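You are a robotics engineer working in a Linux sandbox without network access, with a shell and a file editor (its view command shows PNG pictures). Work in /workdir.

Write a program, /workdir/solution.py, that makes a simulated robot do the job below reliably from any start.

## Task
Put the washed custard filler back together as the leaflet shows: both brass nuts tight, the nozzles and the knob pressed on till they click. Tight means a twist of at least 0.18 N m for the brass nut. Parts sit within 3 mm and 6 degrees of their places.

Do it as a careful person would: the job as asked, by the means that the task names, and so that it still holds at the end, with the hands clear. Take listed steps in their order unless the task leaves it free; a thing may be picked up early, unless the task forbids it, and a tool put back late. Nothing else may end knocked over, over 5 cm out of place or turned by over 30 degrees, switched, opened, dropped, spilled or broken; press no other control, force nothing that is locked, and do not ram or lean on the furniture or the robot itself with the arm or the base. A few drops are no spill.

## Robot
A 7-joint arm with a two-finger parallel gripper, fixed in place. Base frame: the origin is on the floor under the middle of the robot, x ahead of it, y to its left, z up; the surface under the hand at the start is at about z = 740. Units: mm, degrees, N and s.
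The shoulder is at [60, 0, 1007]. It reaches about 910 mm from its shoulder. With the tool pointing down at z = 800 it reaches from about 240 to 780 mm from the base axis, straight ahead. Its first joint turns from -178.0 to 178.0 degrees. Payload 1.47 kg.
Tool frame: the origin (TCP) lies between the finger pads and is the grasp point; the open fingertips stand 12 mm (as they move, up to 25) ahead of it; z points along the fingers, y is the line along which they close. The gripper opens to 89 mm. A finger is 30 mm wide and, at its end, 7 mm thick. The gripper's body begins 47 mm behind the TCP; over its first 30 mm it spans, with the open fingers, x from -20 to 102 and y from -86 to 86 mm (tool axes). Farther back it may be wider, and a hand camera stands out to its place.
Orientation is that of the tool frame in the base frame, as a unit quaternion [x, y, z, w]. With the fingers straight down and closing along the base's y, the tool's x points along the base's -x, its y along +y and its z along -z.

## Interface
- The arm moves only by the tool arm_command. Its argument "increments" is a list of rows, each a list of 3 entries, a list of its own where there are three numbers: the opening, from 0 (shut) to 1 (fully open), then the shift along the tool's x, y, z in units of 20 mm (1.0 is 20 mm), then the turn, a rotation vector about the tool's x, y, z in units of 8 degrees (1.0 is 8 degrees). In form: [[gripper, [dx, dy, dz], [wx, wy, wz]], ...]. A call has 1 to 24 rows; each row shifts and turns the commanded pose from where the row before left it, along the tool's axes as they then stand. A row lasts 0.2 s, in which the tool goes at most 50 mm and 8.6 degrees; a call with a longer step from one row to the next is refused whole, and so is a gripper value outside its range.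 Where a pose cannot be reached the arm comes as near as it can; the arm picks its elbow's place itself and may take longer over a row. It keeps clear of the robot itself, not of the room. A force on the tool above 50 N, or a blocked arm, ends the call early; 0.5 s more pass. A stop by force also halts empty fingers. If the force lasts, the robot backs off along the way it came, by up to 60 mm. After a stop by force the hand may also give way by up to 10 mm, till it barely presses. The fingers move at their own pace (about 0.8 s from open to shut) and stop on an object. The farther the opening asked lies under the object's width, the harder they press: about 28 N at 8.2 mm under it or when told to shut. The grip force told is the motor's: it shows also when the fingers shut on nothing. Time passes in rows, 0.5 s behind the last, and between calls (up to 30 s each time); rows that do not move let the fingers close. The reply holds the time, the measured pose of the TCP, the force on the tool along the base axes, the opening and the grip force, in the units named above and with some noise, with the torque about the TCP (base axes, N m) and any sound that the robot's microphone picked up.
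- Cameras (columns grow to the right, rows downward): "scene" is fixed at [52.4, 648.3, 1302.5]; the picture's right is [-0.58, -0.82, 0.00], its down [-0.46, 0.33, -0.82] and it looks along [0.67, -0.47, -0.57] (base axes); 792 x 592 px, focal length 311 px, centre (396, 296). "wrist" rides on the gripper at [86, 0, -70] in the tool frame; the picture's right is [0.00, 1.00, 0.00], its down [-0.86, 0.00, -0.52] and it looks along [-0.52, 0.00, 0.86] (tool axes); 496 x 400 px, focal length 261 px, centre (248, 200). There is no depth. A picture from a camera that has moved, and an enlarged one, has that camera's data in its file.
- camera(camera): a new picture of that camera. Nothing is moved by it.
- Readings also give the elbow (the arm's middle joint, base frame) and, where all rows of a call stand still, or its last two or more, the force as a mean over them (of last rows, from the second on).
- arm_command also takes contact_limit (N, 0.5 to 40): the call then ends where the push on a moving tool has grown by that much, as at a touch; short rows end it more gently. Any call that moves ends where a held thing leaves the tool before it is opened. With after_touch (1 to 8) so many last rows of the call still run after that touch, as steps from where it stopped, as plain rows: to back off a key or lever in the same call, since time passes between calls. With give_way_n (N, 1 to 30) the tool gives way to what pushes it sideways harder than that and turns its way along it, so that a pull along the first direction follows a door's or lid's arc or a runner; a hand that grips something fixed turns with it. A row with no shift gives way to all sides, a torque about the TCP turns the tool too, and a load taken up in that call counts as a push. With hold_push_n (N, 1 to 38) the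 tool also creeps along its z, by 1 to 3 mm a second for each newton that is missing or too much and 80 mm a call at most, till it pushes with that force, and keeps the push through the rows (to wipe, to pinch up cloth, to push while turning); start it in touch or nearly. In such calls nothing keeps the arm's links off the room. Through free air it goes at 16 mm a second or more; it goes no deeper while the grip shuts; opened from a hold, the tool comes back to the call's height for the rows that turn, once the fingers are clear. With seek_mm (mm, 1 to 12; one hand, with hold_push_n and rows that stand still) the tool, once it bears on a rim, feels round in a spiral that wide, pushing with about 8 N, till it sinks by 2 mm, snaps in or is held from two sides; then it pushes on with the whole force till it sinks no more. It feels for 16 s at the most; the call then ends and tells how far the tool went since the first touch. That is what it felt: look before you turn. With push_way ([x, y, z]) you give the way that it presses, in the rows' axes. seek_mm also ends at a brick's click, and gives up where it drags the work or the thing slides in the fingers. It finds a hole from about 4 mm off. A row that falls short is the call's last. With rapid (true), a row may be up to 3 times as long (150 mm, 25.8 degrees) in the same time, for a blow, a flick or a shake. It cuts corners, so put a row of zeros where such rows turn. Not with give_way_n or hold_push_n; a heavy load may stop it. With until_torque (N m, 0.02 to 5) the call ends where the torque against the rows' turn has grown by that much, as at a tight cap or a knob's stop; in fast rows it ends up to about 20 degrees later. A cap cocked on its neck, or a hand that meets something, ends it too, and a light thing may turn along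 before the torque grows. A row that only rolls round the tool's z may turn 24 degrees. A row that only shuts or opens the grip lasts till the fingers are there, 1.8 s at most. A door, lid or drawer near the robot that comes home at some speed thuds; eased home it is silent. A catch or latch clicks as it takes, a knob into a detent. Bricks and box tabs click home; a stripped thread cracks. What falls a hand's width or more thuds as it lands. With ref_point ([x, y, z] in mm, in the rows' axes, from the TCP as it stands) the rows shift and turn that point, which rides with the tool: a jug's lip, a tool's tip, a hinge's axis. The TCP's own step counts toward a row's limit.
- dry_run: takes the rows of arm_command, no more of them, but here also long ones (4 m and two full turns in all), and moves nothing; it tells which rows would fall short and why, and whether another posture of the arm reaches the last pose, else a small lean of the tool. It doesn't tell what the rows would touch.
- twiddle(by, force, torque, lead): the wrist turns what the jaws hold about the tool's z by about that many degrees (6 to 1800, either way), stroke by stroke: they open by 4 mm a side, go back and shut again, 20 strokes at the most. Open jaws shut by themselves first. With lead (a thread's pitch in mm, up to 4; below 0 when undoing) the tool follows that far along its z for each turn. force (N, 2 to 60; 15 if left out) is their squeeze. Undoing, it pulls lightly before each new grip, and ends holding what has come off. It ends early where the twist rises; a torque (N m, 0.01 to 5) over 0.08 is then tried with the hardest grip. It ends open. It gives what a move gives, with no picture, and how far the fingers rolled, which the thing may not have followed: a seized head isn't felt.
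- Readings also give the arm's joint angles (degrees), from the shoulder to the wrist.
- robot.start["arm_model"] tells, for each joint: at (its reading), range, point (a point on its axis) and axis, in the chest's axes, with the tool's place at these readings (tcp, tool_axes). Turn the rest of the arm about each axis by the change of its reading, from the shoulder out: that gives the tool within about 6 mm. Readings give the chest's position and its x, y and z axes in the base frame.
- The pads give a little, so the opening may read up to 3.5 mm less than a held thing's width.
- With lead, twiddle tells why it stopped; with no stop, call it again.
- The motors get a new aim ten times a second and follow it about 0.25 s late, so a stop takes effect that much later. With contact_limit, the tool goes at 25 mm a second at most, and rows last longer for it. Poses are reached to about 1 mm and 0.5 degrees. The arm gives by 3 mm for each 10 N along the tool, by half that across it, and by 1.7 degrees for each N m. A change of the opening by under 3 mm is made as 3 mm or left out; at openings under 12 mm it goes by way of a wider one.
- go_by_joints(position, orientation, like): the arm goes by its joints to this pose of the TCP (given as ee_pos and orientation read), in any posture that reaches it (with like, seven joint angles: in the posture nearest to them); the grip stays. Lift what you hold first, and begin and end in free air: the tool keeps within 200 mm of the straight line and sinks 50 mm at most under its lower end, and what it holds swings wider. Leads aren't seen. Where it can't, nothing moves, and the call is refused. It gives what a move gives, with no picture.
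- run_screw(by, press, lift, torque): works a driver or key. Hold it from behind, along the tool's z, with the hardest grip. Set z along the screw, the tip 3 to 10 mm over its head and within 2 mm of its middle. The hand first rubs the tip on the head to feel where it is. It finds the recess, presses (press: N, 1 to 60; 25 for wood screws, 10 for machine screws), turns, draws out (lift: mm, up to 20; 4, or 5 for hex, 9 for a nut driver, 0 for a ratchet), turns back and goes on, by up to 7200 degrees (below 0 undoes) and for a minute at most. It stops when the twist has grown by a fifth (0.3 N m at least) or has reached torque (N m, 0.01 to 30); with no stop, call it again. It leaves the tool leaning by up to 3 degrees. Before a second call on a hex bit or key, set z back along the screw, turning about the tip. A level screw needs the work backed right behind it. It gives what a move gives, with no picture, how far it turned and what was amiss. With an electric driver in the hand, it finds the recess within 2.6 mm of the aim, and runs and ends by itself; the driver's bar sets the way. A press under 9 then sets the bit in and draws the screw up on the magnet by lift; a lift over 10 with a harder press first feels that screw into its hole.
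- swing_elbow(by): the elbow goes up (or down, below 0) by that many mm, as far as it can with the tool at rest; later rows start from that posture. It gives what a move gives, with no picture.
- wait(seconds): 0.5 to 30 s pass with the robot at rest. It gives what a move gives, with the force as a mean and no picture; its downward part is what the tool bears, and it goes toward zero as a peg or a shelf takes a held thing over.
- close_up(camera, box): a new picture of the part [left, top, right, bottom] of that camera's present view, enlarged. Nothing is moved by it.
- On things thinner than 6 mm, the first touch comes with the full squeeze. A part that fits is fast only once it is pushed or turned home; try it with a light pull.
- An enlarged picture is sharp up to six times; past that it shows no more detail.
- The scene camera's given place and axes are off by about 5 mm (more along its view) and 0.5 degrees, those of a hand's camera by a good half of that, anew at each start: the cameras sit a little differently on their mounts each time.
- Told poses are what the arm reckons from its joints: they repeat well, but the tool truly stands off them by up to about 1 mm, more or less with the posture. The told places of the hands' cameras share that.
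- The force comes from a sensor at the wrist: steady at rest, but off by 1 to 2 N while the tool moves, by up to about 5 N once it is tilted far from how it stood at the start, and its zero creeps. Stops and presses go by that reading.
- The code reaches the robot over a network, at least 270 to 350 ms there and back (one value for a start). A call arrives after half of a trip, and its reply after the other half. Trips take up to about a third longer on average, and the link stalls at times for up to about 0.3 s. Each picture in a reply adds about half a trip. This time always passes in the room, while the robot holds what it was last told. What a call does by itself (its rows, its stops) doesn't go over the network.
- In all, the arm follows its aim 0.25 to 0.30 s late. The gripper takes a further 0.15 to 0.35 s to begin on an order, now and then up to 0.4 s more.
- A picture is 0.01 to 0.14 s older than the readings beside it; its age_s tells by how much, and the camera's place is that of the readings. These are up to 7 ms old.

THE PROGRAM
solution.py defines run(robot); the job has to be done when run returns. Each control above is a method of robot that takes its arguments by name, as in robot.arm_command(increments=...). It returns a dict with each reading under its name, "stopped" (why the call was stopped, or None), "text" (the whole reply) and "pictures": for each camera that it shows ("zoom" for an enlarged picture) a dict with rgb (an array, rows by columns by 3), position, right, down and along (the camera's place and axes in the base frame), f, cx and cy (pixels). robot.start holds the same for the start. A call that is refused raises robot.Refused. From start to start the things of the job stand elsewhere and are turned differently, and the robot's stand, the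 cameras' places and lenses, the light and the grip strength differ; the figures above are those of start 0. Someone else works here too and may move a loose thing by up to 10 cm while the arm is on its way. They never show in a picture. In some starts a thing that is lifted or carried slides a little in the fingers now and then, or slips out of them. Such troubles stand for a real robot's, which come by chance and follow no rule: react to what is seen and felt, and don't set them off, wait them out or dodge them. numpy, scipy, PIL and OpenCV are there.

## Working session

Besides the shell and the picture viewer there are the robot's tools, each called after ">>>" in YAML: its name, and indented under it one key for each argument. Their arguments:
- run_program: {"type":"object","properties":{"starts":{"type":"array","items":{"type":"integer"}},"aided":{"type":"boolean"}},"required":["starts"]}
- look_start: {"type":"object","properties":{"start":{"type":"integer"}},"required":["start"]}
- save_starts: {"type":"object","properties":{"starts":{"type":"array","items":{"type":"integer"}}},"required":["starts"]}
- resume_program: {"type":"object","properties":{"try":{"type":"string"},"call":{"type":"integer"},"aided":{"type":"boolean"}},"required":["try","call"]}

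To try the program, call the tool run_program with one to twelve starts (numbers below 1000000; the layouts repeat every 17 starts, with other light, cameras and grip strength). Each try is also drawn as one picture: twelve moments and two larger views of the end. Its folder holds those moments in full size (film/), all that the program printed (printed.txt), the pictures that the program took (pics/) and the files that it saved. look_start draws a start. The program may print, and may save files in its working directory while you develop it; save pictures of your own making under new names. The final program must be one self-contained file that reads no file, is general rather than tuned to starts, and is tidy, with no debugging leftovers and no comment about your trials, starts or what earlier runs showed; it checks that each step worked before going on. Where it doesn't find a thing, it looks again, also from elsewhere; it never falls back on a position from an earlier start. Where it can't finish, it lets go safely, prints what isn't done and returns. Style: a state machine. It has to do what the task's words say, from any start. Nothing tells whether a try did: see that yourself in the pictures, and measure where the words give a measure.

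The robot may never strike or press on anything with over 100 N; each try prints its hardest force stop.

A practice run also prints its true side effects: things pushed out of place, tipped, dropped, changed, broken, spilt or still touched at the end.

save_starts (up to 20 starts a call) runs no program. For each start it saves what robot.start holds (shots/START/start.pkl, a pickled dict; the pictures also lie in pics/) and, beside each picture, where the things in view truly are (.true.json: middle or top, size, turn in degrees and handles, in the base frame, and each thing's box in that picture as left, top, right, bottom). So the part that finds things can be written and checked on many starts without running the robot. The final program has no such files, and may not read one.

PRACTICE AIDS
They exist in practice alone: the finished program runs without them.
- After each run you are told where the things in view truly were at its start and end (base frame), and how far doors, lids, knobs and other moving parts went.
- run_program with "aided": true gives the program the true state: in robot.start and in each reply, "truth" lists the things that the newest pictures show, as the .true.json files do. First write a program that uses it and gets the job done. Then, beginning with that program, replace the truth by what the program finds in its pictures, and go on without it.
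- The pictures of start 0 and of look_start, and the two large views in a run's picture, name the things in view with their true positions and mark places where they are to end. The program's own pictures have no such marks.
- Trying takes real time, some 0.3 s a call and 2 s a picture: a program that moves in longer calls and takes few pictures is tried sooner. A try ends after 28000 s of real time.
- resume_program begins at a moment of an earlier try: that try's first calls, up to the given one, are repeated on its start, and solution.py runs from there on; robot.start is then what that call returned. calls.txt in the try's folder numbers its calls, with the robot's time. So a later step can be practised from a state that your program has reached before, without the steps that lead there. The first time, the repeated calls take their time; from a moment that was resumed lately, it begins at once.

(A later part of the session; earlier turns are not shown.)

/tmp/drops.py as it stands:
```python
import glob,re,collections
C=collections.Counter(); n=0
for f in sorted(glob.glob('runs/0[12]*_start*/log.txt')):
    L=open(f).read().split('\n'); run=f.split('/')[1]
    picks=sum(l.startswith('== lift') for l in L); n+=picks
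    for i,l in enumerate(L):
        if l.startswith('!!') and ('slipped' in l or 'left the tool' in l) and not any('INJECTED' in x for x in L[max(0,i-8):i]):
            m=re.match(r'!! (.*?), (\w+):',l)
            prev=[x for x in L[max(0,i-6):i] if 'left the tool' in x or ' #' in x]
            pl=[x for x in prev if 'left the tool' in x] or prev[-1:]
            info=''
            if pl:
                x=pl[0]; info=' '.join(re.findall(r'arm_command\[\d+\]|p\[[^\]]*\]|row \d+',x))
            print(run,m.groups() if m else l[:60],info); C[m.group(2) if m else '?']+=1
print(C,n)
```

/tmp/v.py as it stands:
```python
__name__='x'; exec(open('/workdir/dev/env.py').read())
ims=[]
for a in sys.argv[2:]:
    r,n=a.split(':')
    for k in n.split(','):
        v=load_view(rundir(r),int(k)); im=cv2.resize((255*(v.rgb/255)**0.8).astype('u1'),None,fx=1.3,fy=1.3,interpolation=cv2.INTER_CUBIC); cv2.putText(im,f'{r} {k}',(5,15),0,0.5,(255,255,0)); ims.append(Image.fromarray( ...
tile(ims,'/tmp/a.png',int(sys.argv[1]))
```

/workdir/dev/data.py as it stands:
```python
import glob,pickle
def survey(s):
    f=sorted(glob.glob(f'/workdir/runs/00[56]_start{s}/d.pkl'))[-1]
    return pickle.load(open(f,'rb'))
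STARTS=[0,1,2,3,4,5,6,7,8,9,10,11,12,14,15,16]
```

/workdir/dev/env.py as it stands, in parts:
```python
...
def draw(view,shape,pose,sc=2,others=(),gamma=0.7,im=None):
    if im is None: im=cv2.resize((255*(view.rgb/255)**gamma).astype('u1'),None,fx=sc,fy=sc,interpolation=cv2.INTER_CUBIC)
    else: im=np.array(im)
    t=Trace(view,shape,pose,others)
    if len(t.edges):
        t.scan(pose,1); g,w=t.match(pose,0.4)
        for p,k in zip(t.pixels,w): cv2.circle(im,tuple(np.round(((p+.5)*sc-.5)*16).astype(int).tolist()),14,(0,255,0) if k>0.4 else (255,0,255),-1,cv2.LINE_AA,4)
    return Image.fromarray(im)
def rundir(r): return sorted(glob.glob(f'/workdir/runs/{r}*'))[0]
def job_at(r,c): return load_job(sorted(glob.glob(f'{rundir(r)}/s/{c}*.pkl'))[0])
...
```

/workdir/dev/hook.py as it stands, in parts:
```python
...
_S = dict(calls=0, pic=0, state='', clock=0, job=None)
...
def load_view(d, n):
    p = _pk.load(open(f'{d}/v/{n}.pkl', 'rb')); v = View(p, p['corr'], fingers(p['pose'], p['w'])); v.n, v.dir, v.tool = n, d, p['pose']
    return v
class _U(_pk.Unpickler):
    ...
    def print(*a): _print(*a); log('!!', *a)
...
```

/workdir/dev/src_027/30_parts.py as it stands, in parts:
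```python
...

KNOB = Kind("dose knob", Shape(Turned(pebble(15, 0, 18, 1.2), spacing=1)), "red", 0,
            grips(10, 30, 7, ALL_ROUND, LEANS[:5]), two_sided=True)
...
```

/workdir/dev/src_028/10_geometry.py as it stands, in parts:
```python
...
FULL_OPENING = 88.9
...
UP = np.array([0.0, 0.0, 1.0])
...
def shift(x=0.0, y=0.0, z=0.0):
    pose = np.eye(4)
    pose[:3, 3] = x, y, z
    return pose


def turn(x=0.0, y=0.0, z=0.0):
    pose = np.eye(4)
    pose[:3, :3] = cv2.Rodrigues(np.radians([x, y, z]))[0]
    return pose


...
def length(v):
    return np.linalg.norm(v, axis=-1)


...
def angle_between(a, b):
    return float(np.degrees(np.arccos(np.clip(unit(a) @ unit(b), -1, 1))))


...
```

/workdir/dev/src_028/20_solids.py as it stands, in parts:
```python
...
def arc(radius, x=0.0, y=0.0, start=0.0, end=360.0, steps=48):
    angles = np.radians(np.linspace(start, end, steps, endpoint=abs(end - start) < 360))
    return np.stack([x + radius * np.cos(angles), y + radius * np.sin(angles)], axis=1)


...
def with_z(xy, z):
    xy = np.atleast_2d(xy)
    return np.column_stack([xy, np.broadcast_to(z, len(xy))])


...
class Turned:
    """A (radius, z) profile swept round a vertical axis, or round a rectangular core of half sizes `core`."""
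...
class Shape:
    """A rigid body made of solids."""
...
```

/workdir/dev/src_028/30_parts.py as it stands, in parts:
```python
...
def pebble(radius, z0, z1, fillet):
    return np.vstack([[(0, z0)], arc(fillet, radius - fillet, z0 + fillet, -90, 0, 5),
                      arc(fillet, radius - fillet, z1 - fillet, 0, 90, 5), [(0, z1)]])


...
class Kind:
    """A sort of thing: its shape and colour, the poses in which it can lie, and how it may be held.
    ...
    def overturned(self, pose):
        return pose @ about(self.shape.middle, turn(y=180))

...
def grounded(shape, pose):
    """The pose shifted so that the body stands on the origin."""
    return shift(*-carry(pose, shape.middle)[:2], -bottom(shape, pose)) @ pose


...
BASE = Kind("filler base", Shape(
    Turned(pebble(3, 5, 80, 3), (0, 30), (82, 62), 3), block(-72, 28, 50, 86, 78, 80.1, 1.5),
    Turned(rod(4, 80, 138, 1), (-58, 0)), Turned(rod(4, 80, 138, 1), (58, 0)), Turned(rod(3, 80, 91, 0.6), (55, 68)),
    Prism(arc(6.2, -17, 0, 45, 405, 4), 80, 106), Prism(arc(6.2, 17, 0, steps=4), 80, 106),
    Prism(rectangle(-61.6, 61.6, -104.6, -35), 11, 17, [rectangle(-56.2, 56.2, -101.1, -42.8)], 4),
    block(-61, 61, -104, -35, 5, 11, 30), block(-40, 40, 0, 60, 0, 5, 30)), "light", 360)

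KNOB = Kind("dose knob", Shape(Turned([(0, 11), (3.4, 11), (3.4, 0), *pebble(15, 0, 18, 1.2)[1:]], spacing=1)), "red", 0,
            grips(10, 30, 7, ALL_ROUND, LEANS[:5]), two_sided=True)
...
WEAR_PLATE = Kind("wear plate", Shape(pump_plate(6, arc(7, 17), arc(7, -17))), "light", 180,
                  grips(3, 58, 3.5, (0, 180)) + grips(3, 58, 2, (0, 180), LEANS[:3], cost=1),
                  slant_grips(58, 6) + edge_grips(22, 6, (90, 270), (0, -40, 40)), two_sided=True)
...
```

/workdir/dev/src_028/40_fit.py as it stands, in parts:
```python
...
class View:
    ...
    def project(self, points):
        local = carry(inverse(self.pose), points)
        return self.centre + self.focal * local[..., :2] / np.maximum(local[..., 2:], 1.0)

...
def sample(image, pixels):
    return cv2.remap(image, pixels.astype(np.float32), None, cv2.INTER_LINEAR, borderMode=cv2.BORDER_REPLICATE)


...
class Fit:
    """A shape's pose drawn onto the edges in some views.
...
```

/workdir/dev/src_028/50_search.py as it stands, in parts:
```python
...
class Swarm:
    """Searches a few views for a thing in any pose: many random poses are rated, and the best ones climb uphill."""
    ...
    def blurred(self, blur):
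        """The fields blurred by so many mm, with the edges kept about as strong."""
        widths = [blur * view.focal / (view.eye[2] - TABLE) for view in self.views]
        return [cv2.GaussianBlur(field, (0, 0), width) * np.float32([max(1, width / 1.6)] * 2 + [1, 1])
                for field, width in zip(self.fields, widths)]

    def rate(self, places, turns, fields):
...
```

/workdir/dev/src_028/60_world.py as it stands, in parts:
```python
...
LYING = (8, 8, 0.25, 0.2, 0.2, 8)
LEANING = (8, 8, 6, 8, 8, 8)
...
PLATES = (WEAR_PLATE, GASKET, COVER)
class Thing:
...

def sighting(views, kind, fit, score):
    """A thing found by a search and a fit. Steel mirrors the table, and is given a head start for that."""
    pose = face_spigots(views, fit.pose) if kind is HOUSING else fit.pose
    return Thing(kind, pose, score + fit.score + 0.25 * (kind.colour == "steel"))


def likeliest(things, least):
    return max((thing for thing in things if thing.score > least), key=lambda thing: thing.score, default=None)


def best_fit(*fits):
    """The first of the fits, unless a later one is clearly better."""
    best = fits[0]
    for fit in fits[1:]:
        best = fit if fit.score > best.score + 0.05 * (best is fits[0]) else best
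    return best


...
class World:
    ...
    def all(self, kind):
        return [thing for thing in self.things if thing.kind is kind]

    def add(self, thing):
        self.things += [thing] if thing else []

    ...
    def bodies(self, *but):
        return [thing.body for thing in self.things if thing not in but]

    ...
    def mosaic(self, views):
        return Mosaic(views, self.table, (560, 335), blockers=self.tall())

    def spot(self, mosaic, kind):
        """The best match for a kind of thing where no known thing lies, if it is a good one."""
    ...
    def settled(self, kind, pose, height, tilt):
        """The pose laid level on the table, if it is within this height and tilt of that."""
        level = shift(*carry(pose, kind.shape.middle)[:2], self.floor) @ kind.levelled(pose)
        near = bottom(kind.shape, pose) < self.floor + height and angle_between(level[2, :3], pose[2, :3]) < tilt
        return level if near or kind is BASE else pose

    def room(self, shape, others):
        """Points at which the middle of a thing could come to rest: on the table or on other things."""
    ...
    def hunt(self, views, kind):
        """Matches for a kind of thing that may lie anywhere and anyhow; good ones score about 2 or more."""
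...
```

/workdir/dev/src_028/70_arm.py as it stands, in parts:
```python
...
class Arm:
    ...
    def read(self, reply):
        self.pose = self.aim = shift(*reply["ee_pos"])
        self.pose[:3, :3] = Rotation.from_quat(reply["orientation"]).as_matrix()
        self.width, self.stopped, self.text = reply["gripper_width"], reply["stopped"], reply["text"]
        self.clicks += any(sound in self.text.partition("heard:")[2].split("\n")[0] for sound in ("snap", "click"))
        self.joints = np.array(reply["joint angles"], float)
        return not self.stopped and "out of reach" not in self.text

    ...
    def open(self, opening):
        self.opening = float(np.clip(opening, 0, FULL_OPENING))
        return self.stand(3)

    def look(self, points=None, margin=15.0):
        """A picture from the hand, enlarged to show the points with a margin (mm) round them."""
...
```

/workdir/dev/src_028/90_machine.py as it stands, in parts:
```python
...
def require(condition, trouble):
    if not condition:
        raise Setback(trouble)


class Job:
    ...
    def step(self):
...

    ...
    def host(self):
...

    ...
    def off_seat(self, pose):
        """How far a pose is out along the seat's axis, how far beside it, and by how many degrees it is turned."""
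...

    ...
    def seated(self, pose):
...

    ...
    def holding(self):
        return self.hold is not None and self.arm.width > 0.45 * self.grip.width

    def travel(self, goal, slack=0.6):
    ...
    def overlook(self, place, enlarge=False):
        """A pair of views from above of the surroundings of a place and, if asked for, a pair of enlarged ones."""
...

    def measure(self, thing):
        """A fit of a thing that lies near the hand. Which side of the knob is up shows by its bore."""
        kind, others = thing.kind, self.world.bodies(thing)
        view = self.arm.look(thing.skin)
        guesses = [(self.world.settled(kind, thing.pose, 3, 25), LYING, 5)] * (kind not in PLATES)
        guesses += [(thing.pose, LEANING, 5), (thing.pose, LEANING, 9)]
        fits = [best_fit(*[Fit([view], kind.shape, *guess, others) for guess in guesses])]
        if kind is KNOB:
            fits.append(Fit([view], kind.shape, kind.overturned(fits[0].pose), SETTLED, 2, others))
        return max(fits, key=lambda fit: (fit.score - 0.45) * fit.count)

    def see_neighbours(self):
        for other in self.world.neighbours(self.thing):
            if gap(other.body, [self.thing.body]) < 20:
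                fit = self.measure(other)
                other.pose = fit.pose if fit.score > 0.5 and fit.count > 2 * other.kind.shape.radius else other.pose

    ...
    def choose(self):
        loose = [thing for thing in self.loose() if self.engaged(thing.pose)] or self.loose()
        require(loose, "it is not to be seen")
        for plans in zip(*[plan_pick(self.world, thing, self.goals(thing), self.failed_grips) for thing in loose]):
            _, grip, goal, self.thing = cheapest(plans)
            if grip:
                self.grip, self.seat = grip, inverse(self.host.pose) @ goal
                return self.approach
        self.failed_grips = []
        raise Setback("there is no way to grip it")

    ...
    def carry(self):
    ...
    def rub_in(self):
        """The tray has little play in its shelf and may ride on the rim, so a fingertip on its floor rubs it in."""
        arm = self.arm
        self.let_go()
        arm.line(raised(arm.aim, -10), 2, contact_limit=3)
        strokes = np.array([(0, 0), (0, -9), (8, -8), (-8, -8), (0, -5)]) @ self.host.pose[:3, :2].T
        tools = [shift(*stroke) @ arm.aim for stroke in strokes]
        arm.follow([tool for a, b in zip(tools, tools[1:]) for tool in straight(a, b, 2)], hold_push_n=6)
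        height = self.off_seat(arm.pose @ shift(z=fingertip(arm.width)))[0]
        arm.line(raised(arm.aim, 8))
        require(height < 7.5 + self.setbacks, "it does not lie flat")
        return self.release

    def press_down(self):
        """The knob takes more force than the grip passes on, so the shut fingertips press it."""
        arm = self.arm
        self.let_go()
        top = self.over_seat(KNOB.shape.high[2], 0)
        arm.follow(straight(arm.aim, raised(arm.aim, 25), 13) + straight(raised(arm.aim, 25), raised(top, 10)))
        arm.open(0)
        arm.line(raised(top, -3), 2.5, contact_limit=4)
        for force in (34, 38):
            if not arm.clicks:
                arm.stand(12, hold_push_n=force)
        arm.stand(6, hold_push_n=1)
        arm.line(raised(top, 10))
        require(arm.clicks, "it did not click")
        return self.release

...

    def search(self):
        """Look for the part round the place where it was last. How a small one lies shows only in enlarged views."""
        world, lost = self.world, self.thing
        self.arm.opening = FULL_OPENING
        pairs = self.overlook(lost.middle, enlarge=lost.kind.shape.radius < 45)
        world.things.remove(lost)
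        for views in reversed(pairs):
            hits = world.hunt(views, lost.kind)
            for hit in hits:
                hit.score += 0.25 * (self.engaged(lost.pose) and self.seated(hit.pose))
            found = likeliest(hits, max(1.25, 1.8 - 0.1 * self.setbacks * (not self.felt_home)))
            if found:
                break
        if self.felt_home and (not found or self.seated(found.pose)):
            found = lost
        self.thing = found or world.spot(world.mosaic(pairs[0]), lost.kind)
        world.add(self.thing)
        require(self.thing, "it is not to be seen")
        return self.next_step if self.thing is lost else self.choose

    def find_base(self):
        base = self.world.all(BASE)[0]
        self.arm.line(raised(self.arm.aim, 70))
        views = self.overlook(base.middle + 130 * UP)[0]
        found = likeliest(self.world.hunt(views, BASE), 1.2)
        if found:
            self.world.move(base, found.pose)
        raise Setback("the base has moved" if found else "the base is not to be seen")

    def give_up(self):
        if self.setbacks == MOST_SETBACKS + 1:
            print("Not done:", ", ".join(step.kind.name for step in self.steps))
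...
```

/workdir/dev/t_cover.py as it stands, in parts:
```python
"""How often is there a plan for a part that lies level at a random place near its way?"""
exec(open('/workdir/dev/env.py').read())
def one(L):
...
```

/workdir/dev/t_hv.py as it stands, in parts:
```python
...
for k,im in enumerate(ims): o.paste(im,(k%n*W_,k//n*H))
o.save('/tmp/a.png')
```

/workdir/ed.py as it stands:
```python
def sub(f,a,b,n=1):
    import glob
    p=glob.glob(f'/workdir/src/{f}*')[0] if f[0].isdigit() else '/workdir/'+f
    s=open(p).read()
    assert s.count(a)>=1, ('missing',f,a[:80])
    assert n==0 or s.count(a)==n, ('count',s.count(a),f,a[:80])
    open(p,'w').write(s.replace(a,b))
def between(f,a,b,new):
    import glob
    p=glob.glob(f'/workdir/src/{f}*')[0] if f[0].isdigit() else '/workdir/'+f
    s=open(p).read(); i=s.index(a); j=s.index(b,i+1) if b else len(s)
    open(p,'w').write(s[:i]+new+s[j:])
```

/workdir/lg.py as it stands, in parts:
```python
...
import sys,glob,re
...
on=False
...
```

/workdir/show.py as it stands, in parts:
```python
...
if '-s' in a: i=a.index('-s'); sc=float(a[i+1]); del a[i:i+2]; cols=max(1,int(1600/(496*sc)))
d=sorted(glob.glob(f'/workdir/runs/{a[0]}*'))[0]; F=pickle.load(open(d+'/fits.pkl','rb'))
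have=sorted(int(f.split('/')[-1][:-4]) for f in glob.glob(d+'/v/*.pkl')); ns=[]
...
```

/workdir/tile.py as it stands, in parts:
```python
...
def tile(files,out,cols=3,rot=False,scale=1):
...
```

```bash
cd /workdir && cat > /tmp/e.py <<'E'
from ed import *
sub('30','''KNOB = Kind("dose knob", Shape(Turned([(0, 11), (3.4, 11), (3.4, 0), *pebble(15, 0, 18, 1.2)[1:]], spacing=1)), "red", 0,''',
'''KNOB = Kind("dose knob", Shape(Turned(pebble(15, 0, 18, 1.2), spacing=1)), "red", 0,''')
sub('60','''def sighting(''','''def face_bore(view, pose):
    """The knob's pose or its overturned one, by whether the end that faces the camera is dark in the middle."""
    facing, averted = sorted((pose, KNOB.overturned(pose)), key=lambda p: length(p[:3, 3] - view.eye))
    if angle_between(facing[:3, 3] - view.eye, facing[:3, 2]) > 72:
        return pose
    rings = carry(facing, [with_z(arc(radius), 0) for radius in (1.5, 9)])
    middle, around = np.median(sample(view.rgb, view.project(rings))[..., 0], axis=1)
    return facing if middle < 0.7 * around else averted


def sighting(''')
between('90','    def measure(self, thing):','    def see_neighbours','''    def measure(self, thing):
        """A fit of a thing that lies near the hand."""
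        kind, others = thing.kind, self.world.bodies(thing)
        view = self.arm.look(thing.skin)
        guesses = [(self.world.settled(kind, thing.pose, 3, 25), LYING, 5)] * (kind not in PLATES)
        guesses += [(thing.pose, LEANING, 5), (thing.pose, LEANING, 9)]
        fit = best_fit(*[Fit([view], kind.shape, *guess, others) for guess in guesses])
        if kind is KNOB:
            fit.pose = face_bore(view, fit.pose)
        return fit

''')
sub('90','''        return self.hold is not None and self.arm.width > 0.45 * self.grip.width
''','''        arm = self.arm
        return self.hold is not None and arm.width > 0.45 * self.grip.width and "left the tool" not in arm.text
''')
sub('90','for force in (34, 38):','for force in (20, 34, 38):')
E
PYTHONPATH=. python3 /tmp/e.py
for r in 74 87 88 91 93; do echo $r $(grep "^==\|^!!\|INJ" runs/028_start$r/log.txt | awk '/INJECTED wall/{f=1; printf "\n  %s %s %s: ",$4,$5,$6; next} f&&/^==/{printf "%s ",$2; if($2=="align")f=0}' | tr '\n' '|'); done | tr '|' '\n' | cut -c1-420
cat > /tmp/t.py <<'E'
__name__='x'; exec(open('/workdir/dev/env.py').read())
_S['state']='sweep'
ims=[]
for r in ('028_start30','028_start87','028_start90','028_start93','028_start74'):
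    F=pickle.load(open(rundir(r)+'/fits.pkl','rb')); best={}
    for f in F:
        if f['name']=='KNOB' and f['state'] in('approach','pick') and f['score']>best.get(f['n'],{'score':0})['score']: best[f['n']]=f
    ns=sorted(best); ns=ns[::4][:4]+ns[-9:] if len(ns)>16 else ns
    for n in ns:
        f=best[n]; v=load_view(rundir(r),n); p=face_bore(v,f['pose'])
        facing=length(p[:3,3]-v.eye)<length(KNOB.overturned(p)[:3,3]-v.eye); q=p if facing else KNOB.overturned(p)
        rings = carry(q, [with_z(arc(radius), 0) for radius in (1.5, 9)]); m,a=np.median(sample(v.rgb, v.project(rings))[..., 0], axis=1)
        im=cv2.resize(v.rgb.astype('u1'),None,fx=.36,fy=.36); cv2.putText(im,f'{"BORE" if facing else "top"} {m/a:.2f} {angle_between(q[:3,3]-v.eye,q[:3,2]):.0f}',(3,14),0,0.5,(255,255,255)); ims.append(Image.fromarray(im))
tile(ims,'/tmp/a.png',9)
E
OMP_NUM_THREADS=1 python3 /tmp/t.py
```

```text
74 
 brass nut 2: recover search choose approach pick lift carry align
87 
 lobe rotor 2: recover search choose approach pick drag search choose approach pick lift carry recover search choose approach pick lift carry align
88 
 wear plate 2: recover search choose approach pick drag search choose approach pick lift carry set_down choose approach pick lift carry align 
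 pump gasket 1: recover search choose approach pick lift carry align
91 
 wear plate 1: recover search choose approach pick lift carry align 
 lobe rotor 2: recover search choose approach pick lift carry align 
 pump housing 1: recover search choose approach pick lift carry align 
 pump gasket 2: recover search choose approach pick drag search choose recover search choose recover search choose recover search choose recover search choose recover search choose recover search choose recover search choose recover search choose recover search choose give_up
93 
 pump cover 0: recover search choose approach pick lift carry align 
 filling nozzle 2: recover search choose approach pick lift carry align 
 filling nozzle 0: recover search choose approach pick lift carry align
```

View /tmp/a.png

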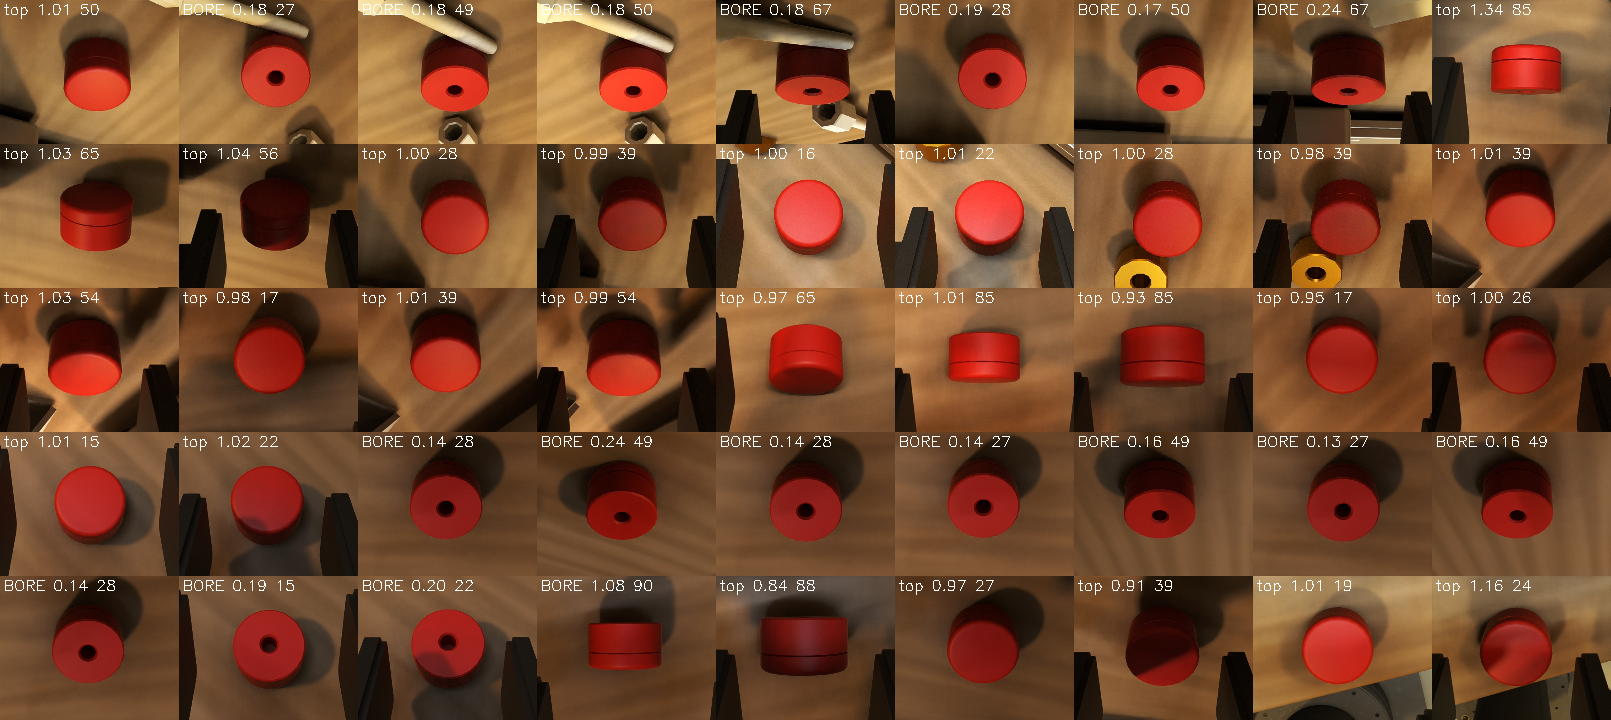

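```bash
cd /workdir && cat > /tmp/e.py <<'E'
from ed import *
sub('60','middle < 0.7 * around','middle < 0.5 * around')
between('90','    def search(self):','    def find_base','''    def search(self):
        """Look for the part round the place where it was last. How a small one lies shows only in enlarged views."""
        world, lost = self.world, self.thing
        self.arm.opening = FULL_OPENING
        pairs = self.overlook(lost.middle, enlarge=lost.kind.shape.radius < 45)
        world.things.remove(lost)
        over_seat = lost.kind is self.step.kind and self.off_seat(lost.pose)[1] < 25
        for views in reversed(pairs):
            hits = world.hunt(views, lost.kind)
            for hit in hits:
                hit.score += 0.25 * (over_seat and self.seated(hit.pose))
            found = likeliest(hits, max(1.25, 1.8 - 0.1 * self.setbacks * (not self.felt_home)))
            if found:
                break
        if self.felt_home and (not found or self.seated(found.pose)):
            found = lost
        if not found and over_seat and lost.kind is WEAR_PLATE and len(self.visited) < 3:
            return self.try_seat
        self.thing = found or world.spot(world.mosaic(pairs[0]), lost.kind)
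        world.add(self.thing)
        require(self.thing, "it is not to be seen")
        return self.next_step if self.thing is lost else self.choose

    def try_seat(self):
        """The wear plate hardly shows against the steel of its seat; a close look and the fingers will tell."""
        self.thing = Thing(WEAR_PLATE, self.host.pose @ self.step.seat)
        self.world.add(self.thing)
        self.visited.append(self.thing.middle)
        return self.choose

''')
E
PYTHONPATH=. python3 /tmp/e.py; python3 lg.py 028_start87 6 | grep -v "^ fit [^G]" | cut -c1-150 | sed -n 12,64p
```

```text
== lift step 6 pump gasket call 272 H [0.15 0. 0.62] [0. 0. 0.] to-seat [-353.39 -56.39 -96.03] [0.29 0.6 176.04]
 #273 A[4] p[494.0 322.3 812.5] F[0.2 0.4 -0.7] T[-0.06 0.04 -0.01] w57.9 g28.1
 fit GASKET v[274] score 0.81 n412 at [493.44 321.32 794.13] moved [0.26 -0.5 -0.14] [-0.22 -0.08 -0.25]
 fit GASKET v[274] score 0.80 n413 at [493.44 321.31 794.1 ] moved [0.25 -0.51 -0.17] [-0.24 -0.11 -0.24]
== carry step 6 pump gasket call 274 H [-0.27 0.26 0.76] [-0.1 -0.21 0.25] to-seat [-352.08 -56.8 -56.7 ] [-0.03 0.57 175.75]
 #276 A[24] p[555.3 132.7 886.1] F[-0.2 0.6 -0.2] T[-0.09 -0.02 -0.01] w57.9 g27.7
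 #277 A[6] p[550.6 -20.8 917.0] F[0.0 0.4 -0.3] T[-0.07 0.01 -0.01] w0.0 g14.4 :: row 5: the held thing left the tool; the commanded pose is now the m
!! pump gasket carry: row 5: the held thing left the tool; the commanded pose is now the measured one
== recover step 6 pump gasket call 277 H [-0.27 0.26 0.76] [-0.1 -0.21 0.25] to-seat [-10.28 1.1 47.32] [0.24 0.33 0.98]
 #278 A[1] p[550.7 -20.6 916.9] F[0.12 0.43 -0.36] T[-0.07 0.03 -0.01] w0.0 g22.2
 #279 A[3] p[550.6 -20.6 916.9] F[0.11 0.43 -0.34] T[-0.07 0.03 -0.01] w71.7 g0.1
 #280 A[4] p[549.9 -20.7 996.7] F[0.0 0.7 0.0] T[-0.1 0.02 -0.01] w71.7 g0.1
== search step 6 pump gasket call 280
 #282 A[14] p[510.3 -72.0 1009.2] F[-0.1 0.2 -0.5] T[-0.03 -0.04 -0.02] w88.8 g0.0
 #285 A[5] p[514.8 34.2 1008.8] F[0.0 0.3 -0.5] T[-0.04 -0.03 -0.03] w88.8 g0.0
 fit GASKET v[283 286] score 0.14 n494 at [612.93 70.43 741.43] moved [1.35 -4.21 -0.01] [-0. -0. -2.65]
 fit GASKET v[283 286] score 0.50 n883 at [611.11 74.46 787.15] moved [-0.47 -0.18 -2.25] [-2.57 4.01 -1. ]
 fit GASKET v[283 286] score 0.39 n879 at [636.7 70.4 802.9] moved [1.55 3.55 -0.04] [0.41 0. 0.21]
 fit GASKET v[283 286] score 0.32 n734 at [633.37 67.24 809.46] moved [-1.78 0.39 6.52] [1.38 -1.59 -0.58]
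 fit GASKET v[283 286] score 0.14 n570 at [629.98 69.93 741.43] moved [-2.47 -0.95 -0.01] [-0. 0. 0.81]
 fit GASKET v[283 286] score 0.33 n886 at [630.15 71.75 793.7 ] moved [-2.3 0.87 -0.49] [6.34 4.62 4.46]
 fit GASKET v[283 286] score 0.23 n927 at [602.49 29.66 881.23] moved [2.01 -2.55 -0.02] [0.06 0.09 -4.42]
 fit GASKET v[283 286] score 0.29 n858 at [605.02 34.65 872.64] moved [4.54 2.45 -8.61] [0. 1.68 -1.97]
 fit GASKET v[283 286] score 0.73 n645 at [654.49 117.39 816.91] moved [-2.5 10.8 -0.02] [-0.03 -0.54 -10. ]
 fit GASKET v[283 286] score 0.66 n641 at [655.74 108.1 812.36] moved [-1.25 1.52 -4.56] [2.48 -0.69 -9.13]
 fit GASKET v[283 286] score 0.11 n1019 at [351.83 -7.93 741.44] moved [-2.5 4.01 -0. ] [0. 0.01 3.42]
 fit GASKET v[283 286] score 0.32 n878 at [353.91 -12.7 810.66] moved [-0.42 -0.75 -2.43] [-0.24 -0.2 -0.83]
 fit GASKET v[283 286] score 0.30 n867 at [631.37 74.08 782.64] moved [-3.12 1.08 -0.14] [0.11 -0. 0.32]
 fit GASKET v[283 286] score 0.38 n856 at [630.96 72.87 784.54] moved [-3.53 -0.13 1.75] [1.61 -8.75 -1.07]
 fit GASKET v[283 286] score 0.30 n762 at [625.67 49.48 831.21] moved [0.72 -0.2 0.08] [-0.1 -0.03 2.74]
 fit GASKET v[283 286] score 0.32 n785 at [624.23 48.37 833.42] moved [-0.72 -1.31 2.29] [-1.3 -0.83 2.56]
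 fit GASKET v[283 286] score 0.13 n928 at [645.49 110.33 741.45] moved [-2.58 2.7 0.01] [-0. -0. 3.87]
 fit GASKET v[283 286] score 0.29 n879 at [648.82 109.84 806.15] moved [0.75 2.21 -2.03] [2.11 3.8 -3.58]
 fit GASKET v[283 286] score 0.24 n951 at [692.7 151.68 785.15] moved [-1.29 -2.37 -0. ] [-0. -0. 3.45]
 fit GASKET v[283 286] score 0.27 n955 at [691.97 151.1 783.73] moved [-2.02 -2.95 -1.41] [-2.11 -10.51 2.43]
 fit GASKET v[286 283] score 0.32 n409 at [606.76 64.15 753.45] moved [-0.29 -1.24 0.01] [0. -0.02 -3.35]
 fit GASKET v[286 283] score 0.40 n463 at [608.63 64.46 750.15] moved [1.58 -0.93 -3.29] [0.97 -11.07 -5.35]
 fit GASKET v[286 283] score 0.15 n895 at [576.81 141.13 753.43] moved [-0.33 3.7 -0.02] [-0.01 -0. -1.02]
 fit GASKET v[286 283] score 0.16 n895 at [576.61 140.36 747.25] moved [-0.54 2.93 -6.19] [-7.35 -5.11 -0.6 ]
 fit GASKET v[286 283] score 0.28 n397 at [589.84 64.07 753.41] moved [0.79 -1.34 -0.04] [-0.01 -0.01 2.1 ]
 fit GASKET v[286 283] score 0.38 n397 at [587.07 67.07 747.28] moved [-1.98 1.66 -6.16] [-1.26 -9.48 -2.31]
 fit GASKET v[286 283] score 0.14 n823 at [556.17 137.6 753.45] moved [-0.98 2.15 0. ] [-0. -0. -0.99]
 fit GASKET v[286 283] score 0.15 n787 at [556.17 137.91 749.21] moved [-0.97 2.45 -4.24] [5.84 -1.1 -0.93]
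!! pump gasket search: it is not to be seen
== recover step 6 pump gasket call 286
 #287 A[1] p[514.8 34.0 1008.8] F[-0.01 0.21 -0.51] T[-0.03 -0.02 -0.03] w88.8 g0.1
== sweep step 6 pump gasket call 287
 #289 A[14] p[413.2 395.0 1100.4] F[-0.1 0.2 -0.4] T[0.0 -0.03 -0.03] w88.8 g0.1
 #292 A[6] p[527.3 249.3 1099.9] F[0.0 0.1 -0.8] T[0.02 -0.05 -0.03] w88.8 g0.0
 #295 A[6] p[585.3 74.6 1099.7] F[0.1 0.6 -0.8] T[-0.06 -0.05 -0.06] w88.8 g0.0
 #298 A[6] p[579.2 -109.3 1099.7] F[0.1 0.4 -0.4] T[-0.06 -0.02 -0.05] w88.8 g0.0
 #301 A[6] p[509.9 -279.6 1099.7] F[-0.1 0.1 -0.3] T[-0.03 -0.03 -0.02] w88.8 g0.0
 #304 A[6] p[387.3 -416.6 1100.1] F[0.2 0.4 0.0] T[-0.05 0.04 -0.06] w88.8 g0.0
```

```bash
cd /workdir && grep -n "def try_seat" src/90_machine.py && python3 lg.py 028_start87 6 | grep "^==\|^!!\|^ pump gasket" | cut -c1-110 | sed -n 8,40p; python3 /tmp/v.py 2 028_start87:283,286
```

```text
502:    def try_seat(self):
== search step 6 pump gasket call 280
!! pump gasket search: it is not to be seen
== recover step 6 pump gasket call 286
== sweep step 6 pump gasket call 287
== take_stock step 6 pump gasket call 326
 pump gasket 1.93 [612.53 75.45 777.34] 172 59
== choose step 6 pump gasket call 326
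== approach step 6 pump gasket call 326
== pick step 6 pump gasket call 331
== lift step 6 pump gasket call 334 H [-0.39 0. -0.42] [0. 0. 0.] to-seat [163.38 -137.88 32.96] [12.05 70.92 
== carry step 6 pump gasket call 336 H [-0.46 0.35 -1.05] [0.49 -0.54 0.02] to-seat [163.11 -138.78 40.31] [11
== set_down step 6 pump gasket call 336 H [-0.46 0.35 -1.05] [0.49 -0.54 0.02] to-seat [163.11 -138.78 40.31] 
!! pump gasket set_down: row 9: the held thing left the tool; the commanded pose is now the measured one
== recover step 6 pump gasket call 339 H [-0.46 0.35 -1.05] [0.49 -0.54 0.02] to-seat [3.21 -2.52 6.96] [1.73 
== search step 6 pump gasket call 342
== choose step 6 pump gasket call 351
== approach step 6 pump gasket call 351
== pick step 6 pump gasket call 355
== lift step 6 pump gasket call 358 H [0.08 0. 0.01] [0. 0. 0.] to-seat [126.6 116.63 -108.75] [-0.01 -0.08 96
== carry step 6 pump gasket call 360 H [0.61 0.28 0.08] [-0.03 -0.37 0.09] to-seat [125.68 116.68 -68.81] [0.3
== align step 6 pump gasket call 362 H [0.61 0.28 0.08] [-0.03 -0.37 0.09] to-seat [0.29 -0.48 46.41] [0.1 0.2
== insert step 6 pump gasket call 365 H [0.64 0.43 0.11] [0.28 -0.29 0.14] to-seat [0.6 0.04 32.32] [-0.15 0.2
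== release step 6 pump gasket call 368 H [0.64 0.43 0.11] [0.28 -0.29 0.14] to-seat [0.83 0.21 0.62] [0.26 -0.
== verify step 6 pump gasket call 370
== next_step step 6 pump gasket call 371
```

View /tmp/a.png

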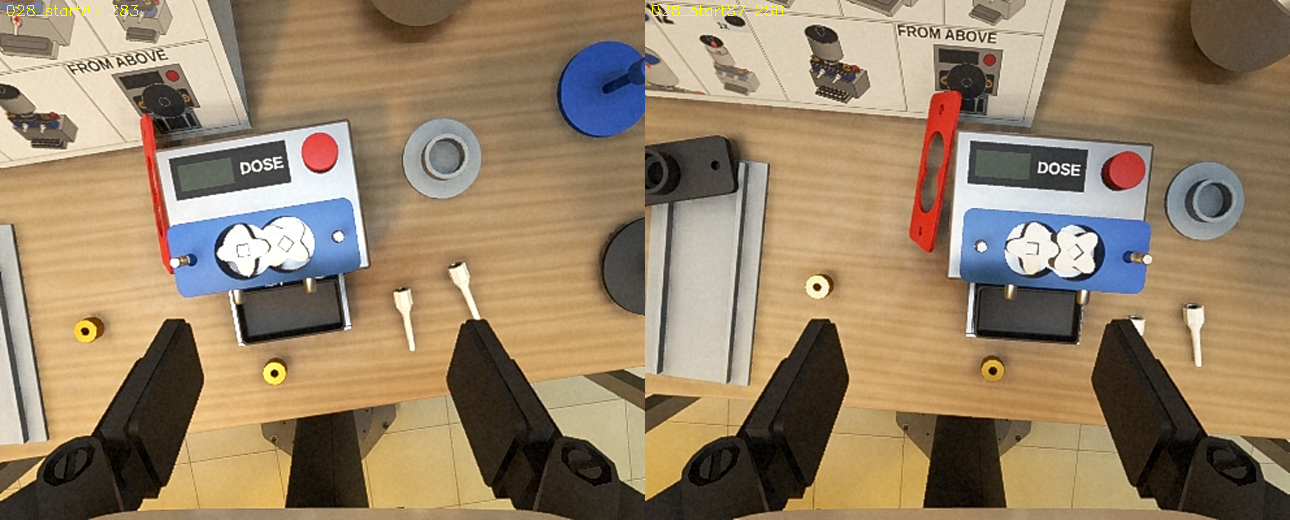

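```bash
cd /workdir && export OMP_NUM_THREADS=1 && ls dev/*.py | tr '\n' ' '; grep "fit WEAR" runs/028_start85/log.txt | awk '{for(i=1;i<=NF;i++) if($i=="score" && $(i+1)>0.5) print}' | cut -c7-120 | sed -n 7,30p; grep "^!!\|^== \(scour\|approach\|pick\|search\)\|^    wear plate" runs/028_start85/log.txt | sed -n '/wall drop/,$p' | cut -c1-90
```

```text
dev/arm0.py dev/data.py dev/drops.py dev/env.py dev/fill.py dev/fk.py dev/hook.py dev/hunt_new.py dev/inject.py dev/inject2.py dev/kin.py dev/lib0.py dev/meas.py dev/meas2.py dev/rect.py dev/t_cover.py dev/t_fake.py dev/t_hunt2.py dev/t_hv.py dev/t_mc.py dev/t_plan.py dev/t_replay.py dev/t_right.py dev/t_right2.py dev/t_search.py dev/t_survey.py dev/t_tight.py fit WEAR_PLATE v[185, 188] score 0.69 n458 at [597.61  20.91 836.13] moved [-1.98  0.56 -0.  ] [0.02 0.18 0.19]
fit WEAR_PLATE v[185, 188] score 0.72 n453 at [596.89  18.25 833.5 ] moved [-2.69 -2.1  -2.63] [ 1.56  0.45 -0.14]
fit WEAR_PLATE v[195, 198] score 0.57 n700 at [429.38 387.59 813.36] moved [7.37 2.6  3.72] [ 3.25 -1.35 -0.79]
fit WEAR_PLATE v[198, 201] score 0.52 n743 at [642.06  69.7  888.74] moved [ 0.58  1.42 -0.01] [-0.09  0.05  5.56]
fit WEAR_PLATE v[198, 201] score 0.56 n678 at [642.36  68.97 885.03] moved [ 0.88  0.7  -3.72] [-0.49  0.04  5.66]
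fit WEAR_PLATE v[198, 201] score 0.55 n582 at [646.71 140.36 810.32] moved [ 0.8  -4.23 -6.12] [-6.94 -1.13 -1.99]
fit WEAR_PLATE v[201, 204] score 0.62 n569 at [ 607.09 -466.19  780.78] moved [-1.04 12.69 11.46] [ 1.23  1.89 -1.
fit WEAR_PLATE v[207, 210] score 0.55 n659 at [ 316.57 -489.15  806.78] moved [  2.27  -2.25 -11.47] [-1.5  -0.48 
fit WEAR_PLATE v[213, 216] score 0.51 n655 at [ 292.74 -288.26  822.23] moved [0.44 0.77 1.59] [-0.29  0.49  3.36]
fit WEAR_PLATE v[213, 216] score 0.53 n720 at [ 298.51 -304.65  840.68] moved [ 3.89 -0.18 17.41] [ 1.57 -1.29 -9.
fit WEAR_PLATE v[219, 222] score 0.66 n371 at [403.01 313.94 825.82] moved [ 6.79 -4.8  12.88] [-2.05 -0.71 -2.36]
fit WEAR_PLATE v[219, 222] score 0.61 n108 at [400.35 386.03 811.27] moved [0.99 4.4  1.55] [-3.02  4.27 -4.36]
fit WEAR_PLATE v[219, 222] score 0.54 n546 at [608.4   91.65 855.  ] moved [ 2.88 -0.88 -0.75] [ 2.45 -1.87 -4.66]
fit WEAR_PLATE v[238, 241] score 0.53 n612 at [630.62 337.39 846.21] moved [-1.97 -0.11  2.86] [-0.35 -2.48  4.44]
fit WEAR_PLATE v[250, 253] score 0.51 n723 at [ 502.2  -487.65  788.14] moved [-0.15  6.42  9.39] [-0.09 -8.76  0.
fit WEAR_PLATE v[253, 256] score 0.55 n611 at [ 300.16 -395.45  815.26] moved [-0.09 -2.67 -3.35] [-0.94  0.54  3.
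fit WEAR_PLATE v[253, 256] score 0.51 n680 at [ 302.02 -298.98  840.92] moved [ 0.85  1.8  -3.02] [-1.22  7.31 -7.
fit WEAR_PLATE v[259, 262] score 0.52 n677 at [ 326.29 -280.94  821.58] moved [ 3.3  -0.67 -1.58] [-9.32  2.41 -0.
fit WEAR_PLATE v[259, 262] score 0.52 n594 at [ 302.76 -323.55  818.68] moved [-0.5  -6.57  1.64] [-9.58  1.68 -2.
fit WEAR_PLATE v[262, 265] score 0.59 n441 at [371.96 353.33 826.09] moved [-2.56 -3.66  2.54] [-0.57 -5.49  6.54]
fit WEAR_PLATE v[284, 287] score 0.58 n678 at [644.03 206.54 814.12] moved [ 2.13 -2.25 -6.59] [ 1.99  1.03 -8.86]
fit WEAR_PLATE v[287, 290] score 0.63 n746 at [649.68 116.21 785.01] moved [  0.15   0.56 -21.03] [ 0.24  3.   -2.
fit WEAR_PLATE v[287, 290] score 0.52 n593 at [643.9  132.65 824.24] moved [-2.41 -3.58  5.64] [12.46 -0.59  2.87]
fit WEAR_PLATE v[290, 293] score 0.54 n688 at [ 431.31 -469.73  782.13] moved [ 1.57 12.15 13.09] [ 1.17  2.94 -0.
!! wear plate, carry: injected wall drop
== search step 2 wear plate call 182 t338.3 real 549 cpu 65 
!! wear plate, search: it is not to be seen
== scour step 2 wear plate call 225 t394.6 real 692 cpu 128 
== search step 2 wear plate call 225 t394.6 real 758 cpu 179 
!! wear plate, search: it is not to be seen
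== scour step 2 wear plate call 268 t477.6 real 915 cpu 244 
== search step 2 wear plate call 268 t477.6 real 1018 cpu 300 
!! wear plate, search: it is not to be seen
== scour step 2 wear plate call 311 t562.5 real 1181 cpu 370 
== search step 2 wear plate call 311 t562.5 real 1249 cpu 422 
!! wear plate, search: it is not to be seen
== scour step 2 wear plate call 354 t646.7 real 1398 cpu 485 
== search step 2 wear plate call 354 t646.7 real 1455 cpu 533 
== approach step 2 wear plate call 360 t684.0 real 1495 cpu 538 
== approach step 2 wear plate call 363 t692.8 real 1504 cpu 539 
!! wear plate, approach: it is not where it was
== search step 2 wear plate call 370 t706.6 real 1518 cpu 540 
!! wear plate, search: it is not to be seen
== scour step 2 wear plate call 413 t763.1 real 1658 cpu 599 
== search step 2 wear plate call 413 t763.1 real 1718 cpu 648 
== approach step 2 wear plate call 419 t801.4 real 1757 cpu 655 
== pick step 2 wear plate call 423 t813.7 real 1768 cpu 655 
== approach step 2 wear plate call 424 t813.7 real 1771 cpu 657 
== pick step 2 wear plate call 431 t831.2 real 1785 cpu 657 
== approach step 2 wear plate call 432 t831.2 real 1788 cpu 659 
== pick step 2 wear plate call 439 t847.7 real 1803 cpu 659 
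!! wear plate, pick: it does not lie as it seemed to
== search step 2 wear plate call 443 t852.8 real 1809 cpu 660 
!! wear plate, search: it is not to be seen
== scour step 2 wear plate call 489 t914.2 real 1936 cpu 722 
== search step 2 wear plate call 489 t914.2 real 1984 cpu 770 
!! wear plate, search: it is not to be seen
== scour step 2 wear plate call 532 t1000.0 real 2129 cpu 831 
== search step 2 wear plate call 532 t1000.0 real 2178 cpu 879 
!! wear plate, search: it is not to be seen
!! Not done: wear plate, lobe rotor, lobe rotor, pump housing, pump gasket, pump cover, br
!! left 13 t 1040.9 real 2217 cpu 886
```

```bash
cd /workdir && export OMP_NUM_THREADS=1 && cat dev/t_hunt2.py | head -40; cat > /tmp/t.py <<'E'
__name__='x'; exec(open('/workdir/dev/env.py').read())
_S['state']='sweep'
r='028_start85'; job=job_at(r,'182_search'); W=job.world; W.things.remove(job.thing)
vs=[load_view(rundir(r),n) for n in (185,188)]
base=W.all(BASE)[0]; best=None
for x in (45,52,60,68):
  for y in (103,108,114):
    for t in (-55,-65,-75):
        p=base.pose@shift(x,y,0)@grounded(WEAR_PLATE.shape,turn(x=t))
        f=Fit(vs,WEAR_PLATE.shape,p,(4,4,1,4,4,4),5,W.bodies())
        if best is None or f.score>best.score: best=f
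print(best.score,carry(best.pose,WEAR_PLATE.shape.middle),angle_between(best.pose[:3,2],UP)); np.save('/tmp/p85.npy',best.pose)
ims=[draw(v,WEAR_PLATE.shape,best.pose,3).crop(b) for v,b in zip(vs,((330,480,930,780),(600,480,1200,780)))]
for col in ('light','steel'):
    WEAR_PLATE.colour=col
    S=Swarm(vs,WEAR_PLATE,W.floor,[W.leaflet]+W.bodies(),W.random)
    print(col,[round(float(S.rate(carry(best.pose,WEAR_PLATE.shape.middle)[None],best.pose[None,:3,:3],S.blurred(b))[0]),2) for b in (7.5,4.5,2.2,1.1)],[round(float(s),2) for s,p in S.search(W.room(WEAR_PLATE.shape,W.bodies()))])
for f,b in zip(S.fields,((330,480,930,780),(600,480,1200,780))):
    ims.append(Image.fromarray(cv2.resize((255*np.dstack([np.hypot(f[...,0],f[...,1])]*2+[f[...,2]])).astype('u1'),None,fx=3,fy=3)).crop(b))
tile(ims,'/tmp/a.png',2)
E
python3 /tmp/t.py
```

```text
__name__='x'
exec(open('/workdir/dev/drops.py').read())
import os
PAR={}
for a in sys.argv[1:]:
    if '=' in a: PAR[a.split('=')[0]]=eval(a.split('=')[1])
E=drops()
def one(i):
    e=E[i]; job=e['job']; W=job.world; kind=job.thing.kind; W.random=np.random.default_rng(PAR.get('seed',0))
    W.things=[t for t in W.things if not t.mounted and t is not job.thing]
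    views=[load_view(e['dir'],n) for n in e['views']]
    t0=time.time(); t=likeliest(W.hunt(views,kind),0); dt=time.time()-t0
    err=min(length(t.middle-c['centre']) for c in e['c']) if t else -1
    s=W.spot(W.mosaic(views),kind)
    vis=[int(sum(v.sees(np.array([c['centre']]),W.bodies())[0] for v in views)) for c in e['c']]
    return i,kind.name[-7:],err,(round(float(t.score),2),round(angle_between(t.pose[:3,2],UP))) if t else None,[c['tilt'] for c in e['c']],vis,round(dt,1),'spot %.2f %.0f'%(s.score,min(length(s.middle-c['centre']) for c in e['c'])) if s else '',t.pose if t else None
ids=PAR.get('ids',range(len(E)))
pid=os.fork()
res=[one(i) for i in list(ids)[(pid==0)::2]]
if pid==0: pickle.dump(res,open('/tmp/half.pkl','wb')); os._exit(0)
os.wait(); res=sorted(res+pickle.load(open('/tmp/half.pkl','rb')),key=lambda r:r[0])
for r in res:
    if PAR.get('all') or not 0<=r[2]<6: print(r[0],r[1],round(r[2],1),*r[3:8])
print('good',sum(0<=r[2]<6 for r in res),len(res),'time',np.mean([r[6] for r in res]))
if 'ids' not in PAR: pickle.dump(res,open('/tmp/hunt_res.pkl','wb'))
0.6069384537333232 [613.91 -39.6  767.85] 64.4116104467627
light [0.42, 0.41, 0.31, 0.33] [0.36, 0.36, 0.36, 0.35, 0.35, 0.34, 0.34, 0.34, 0.33, 0.33]
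steel [0.47, 0.47, 0.37, 0.39] [0.41, 0.38, 0.37, 0.36, 0.36, 0.36, 0.34, 0.34, 0.34, 0.32]
```

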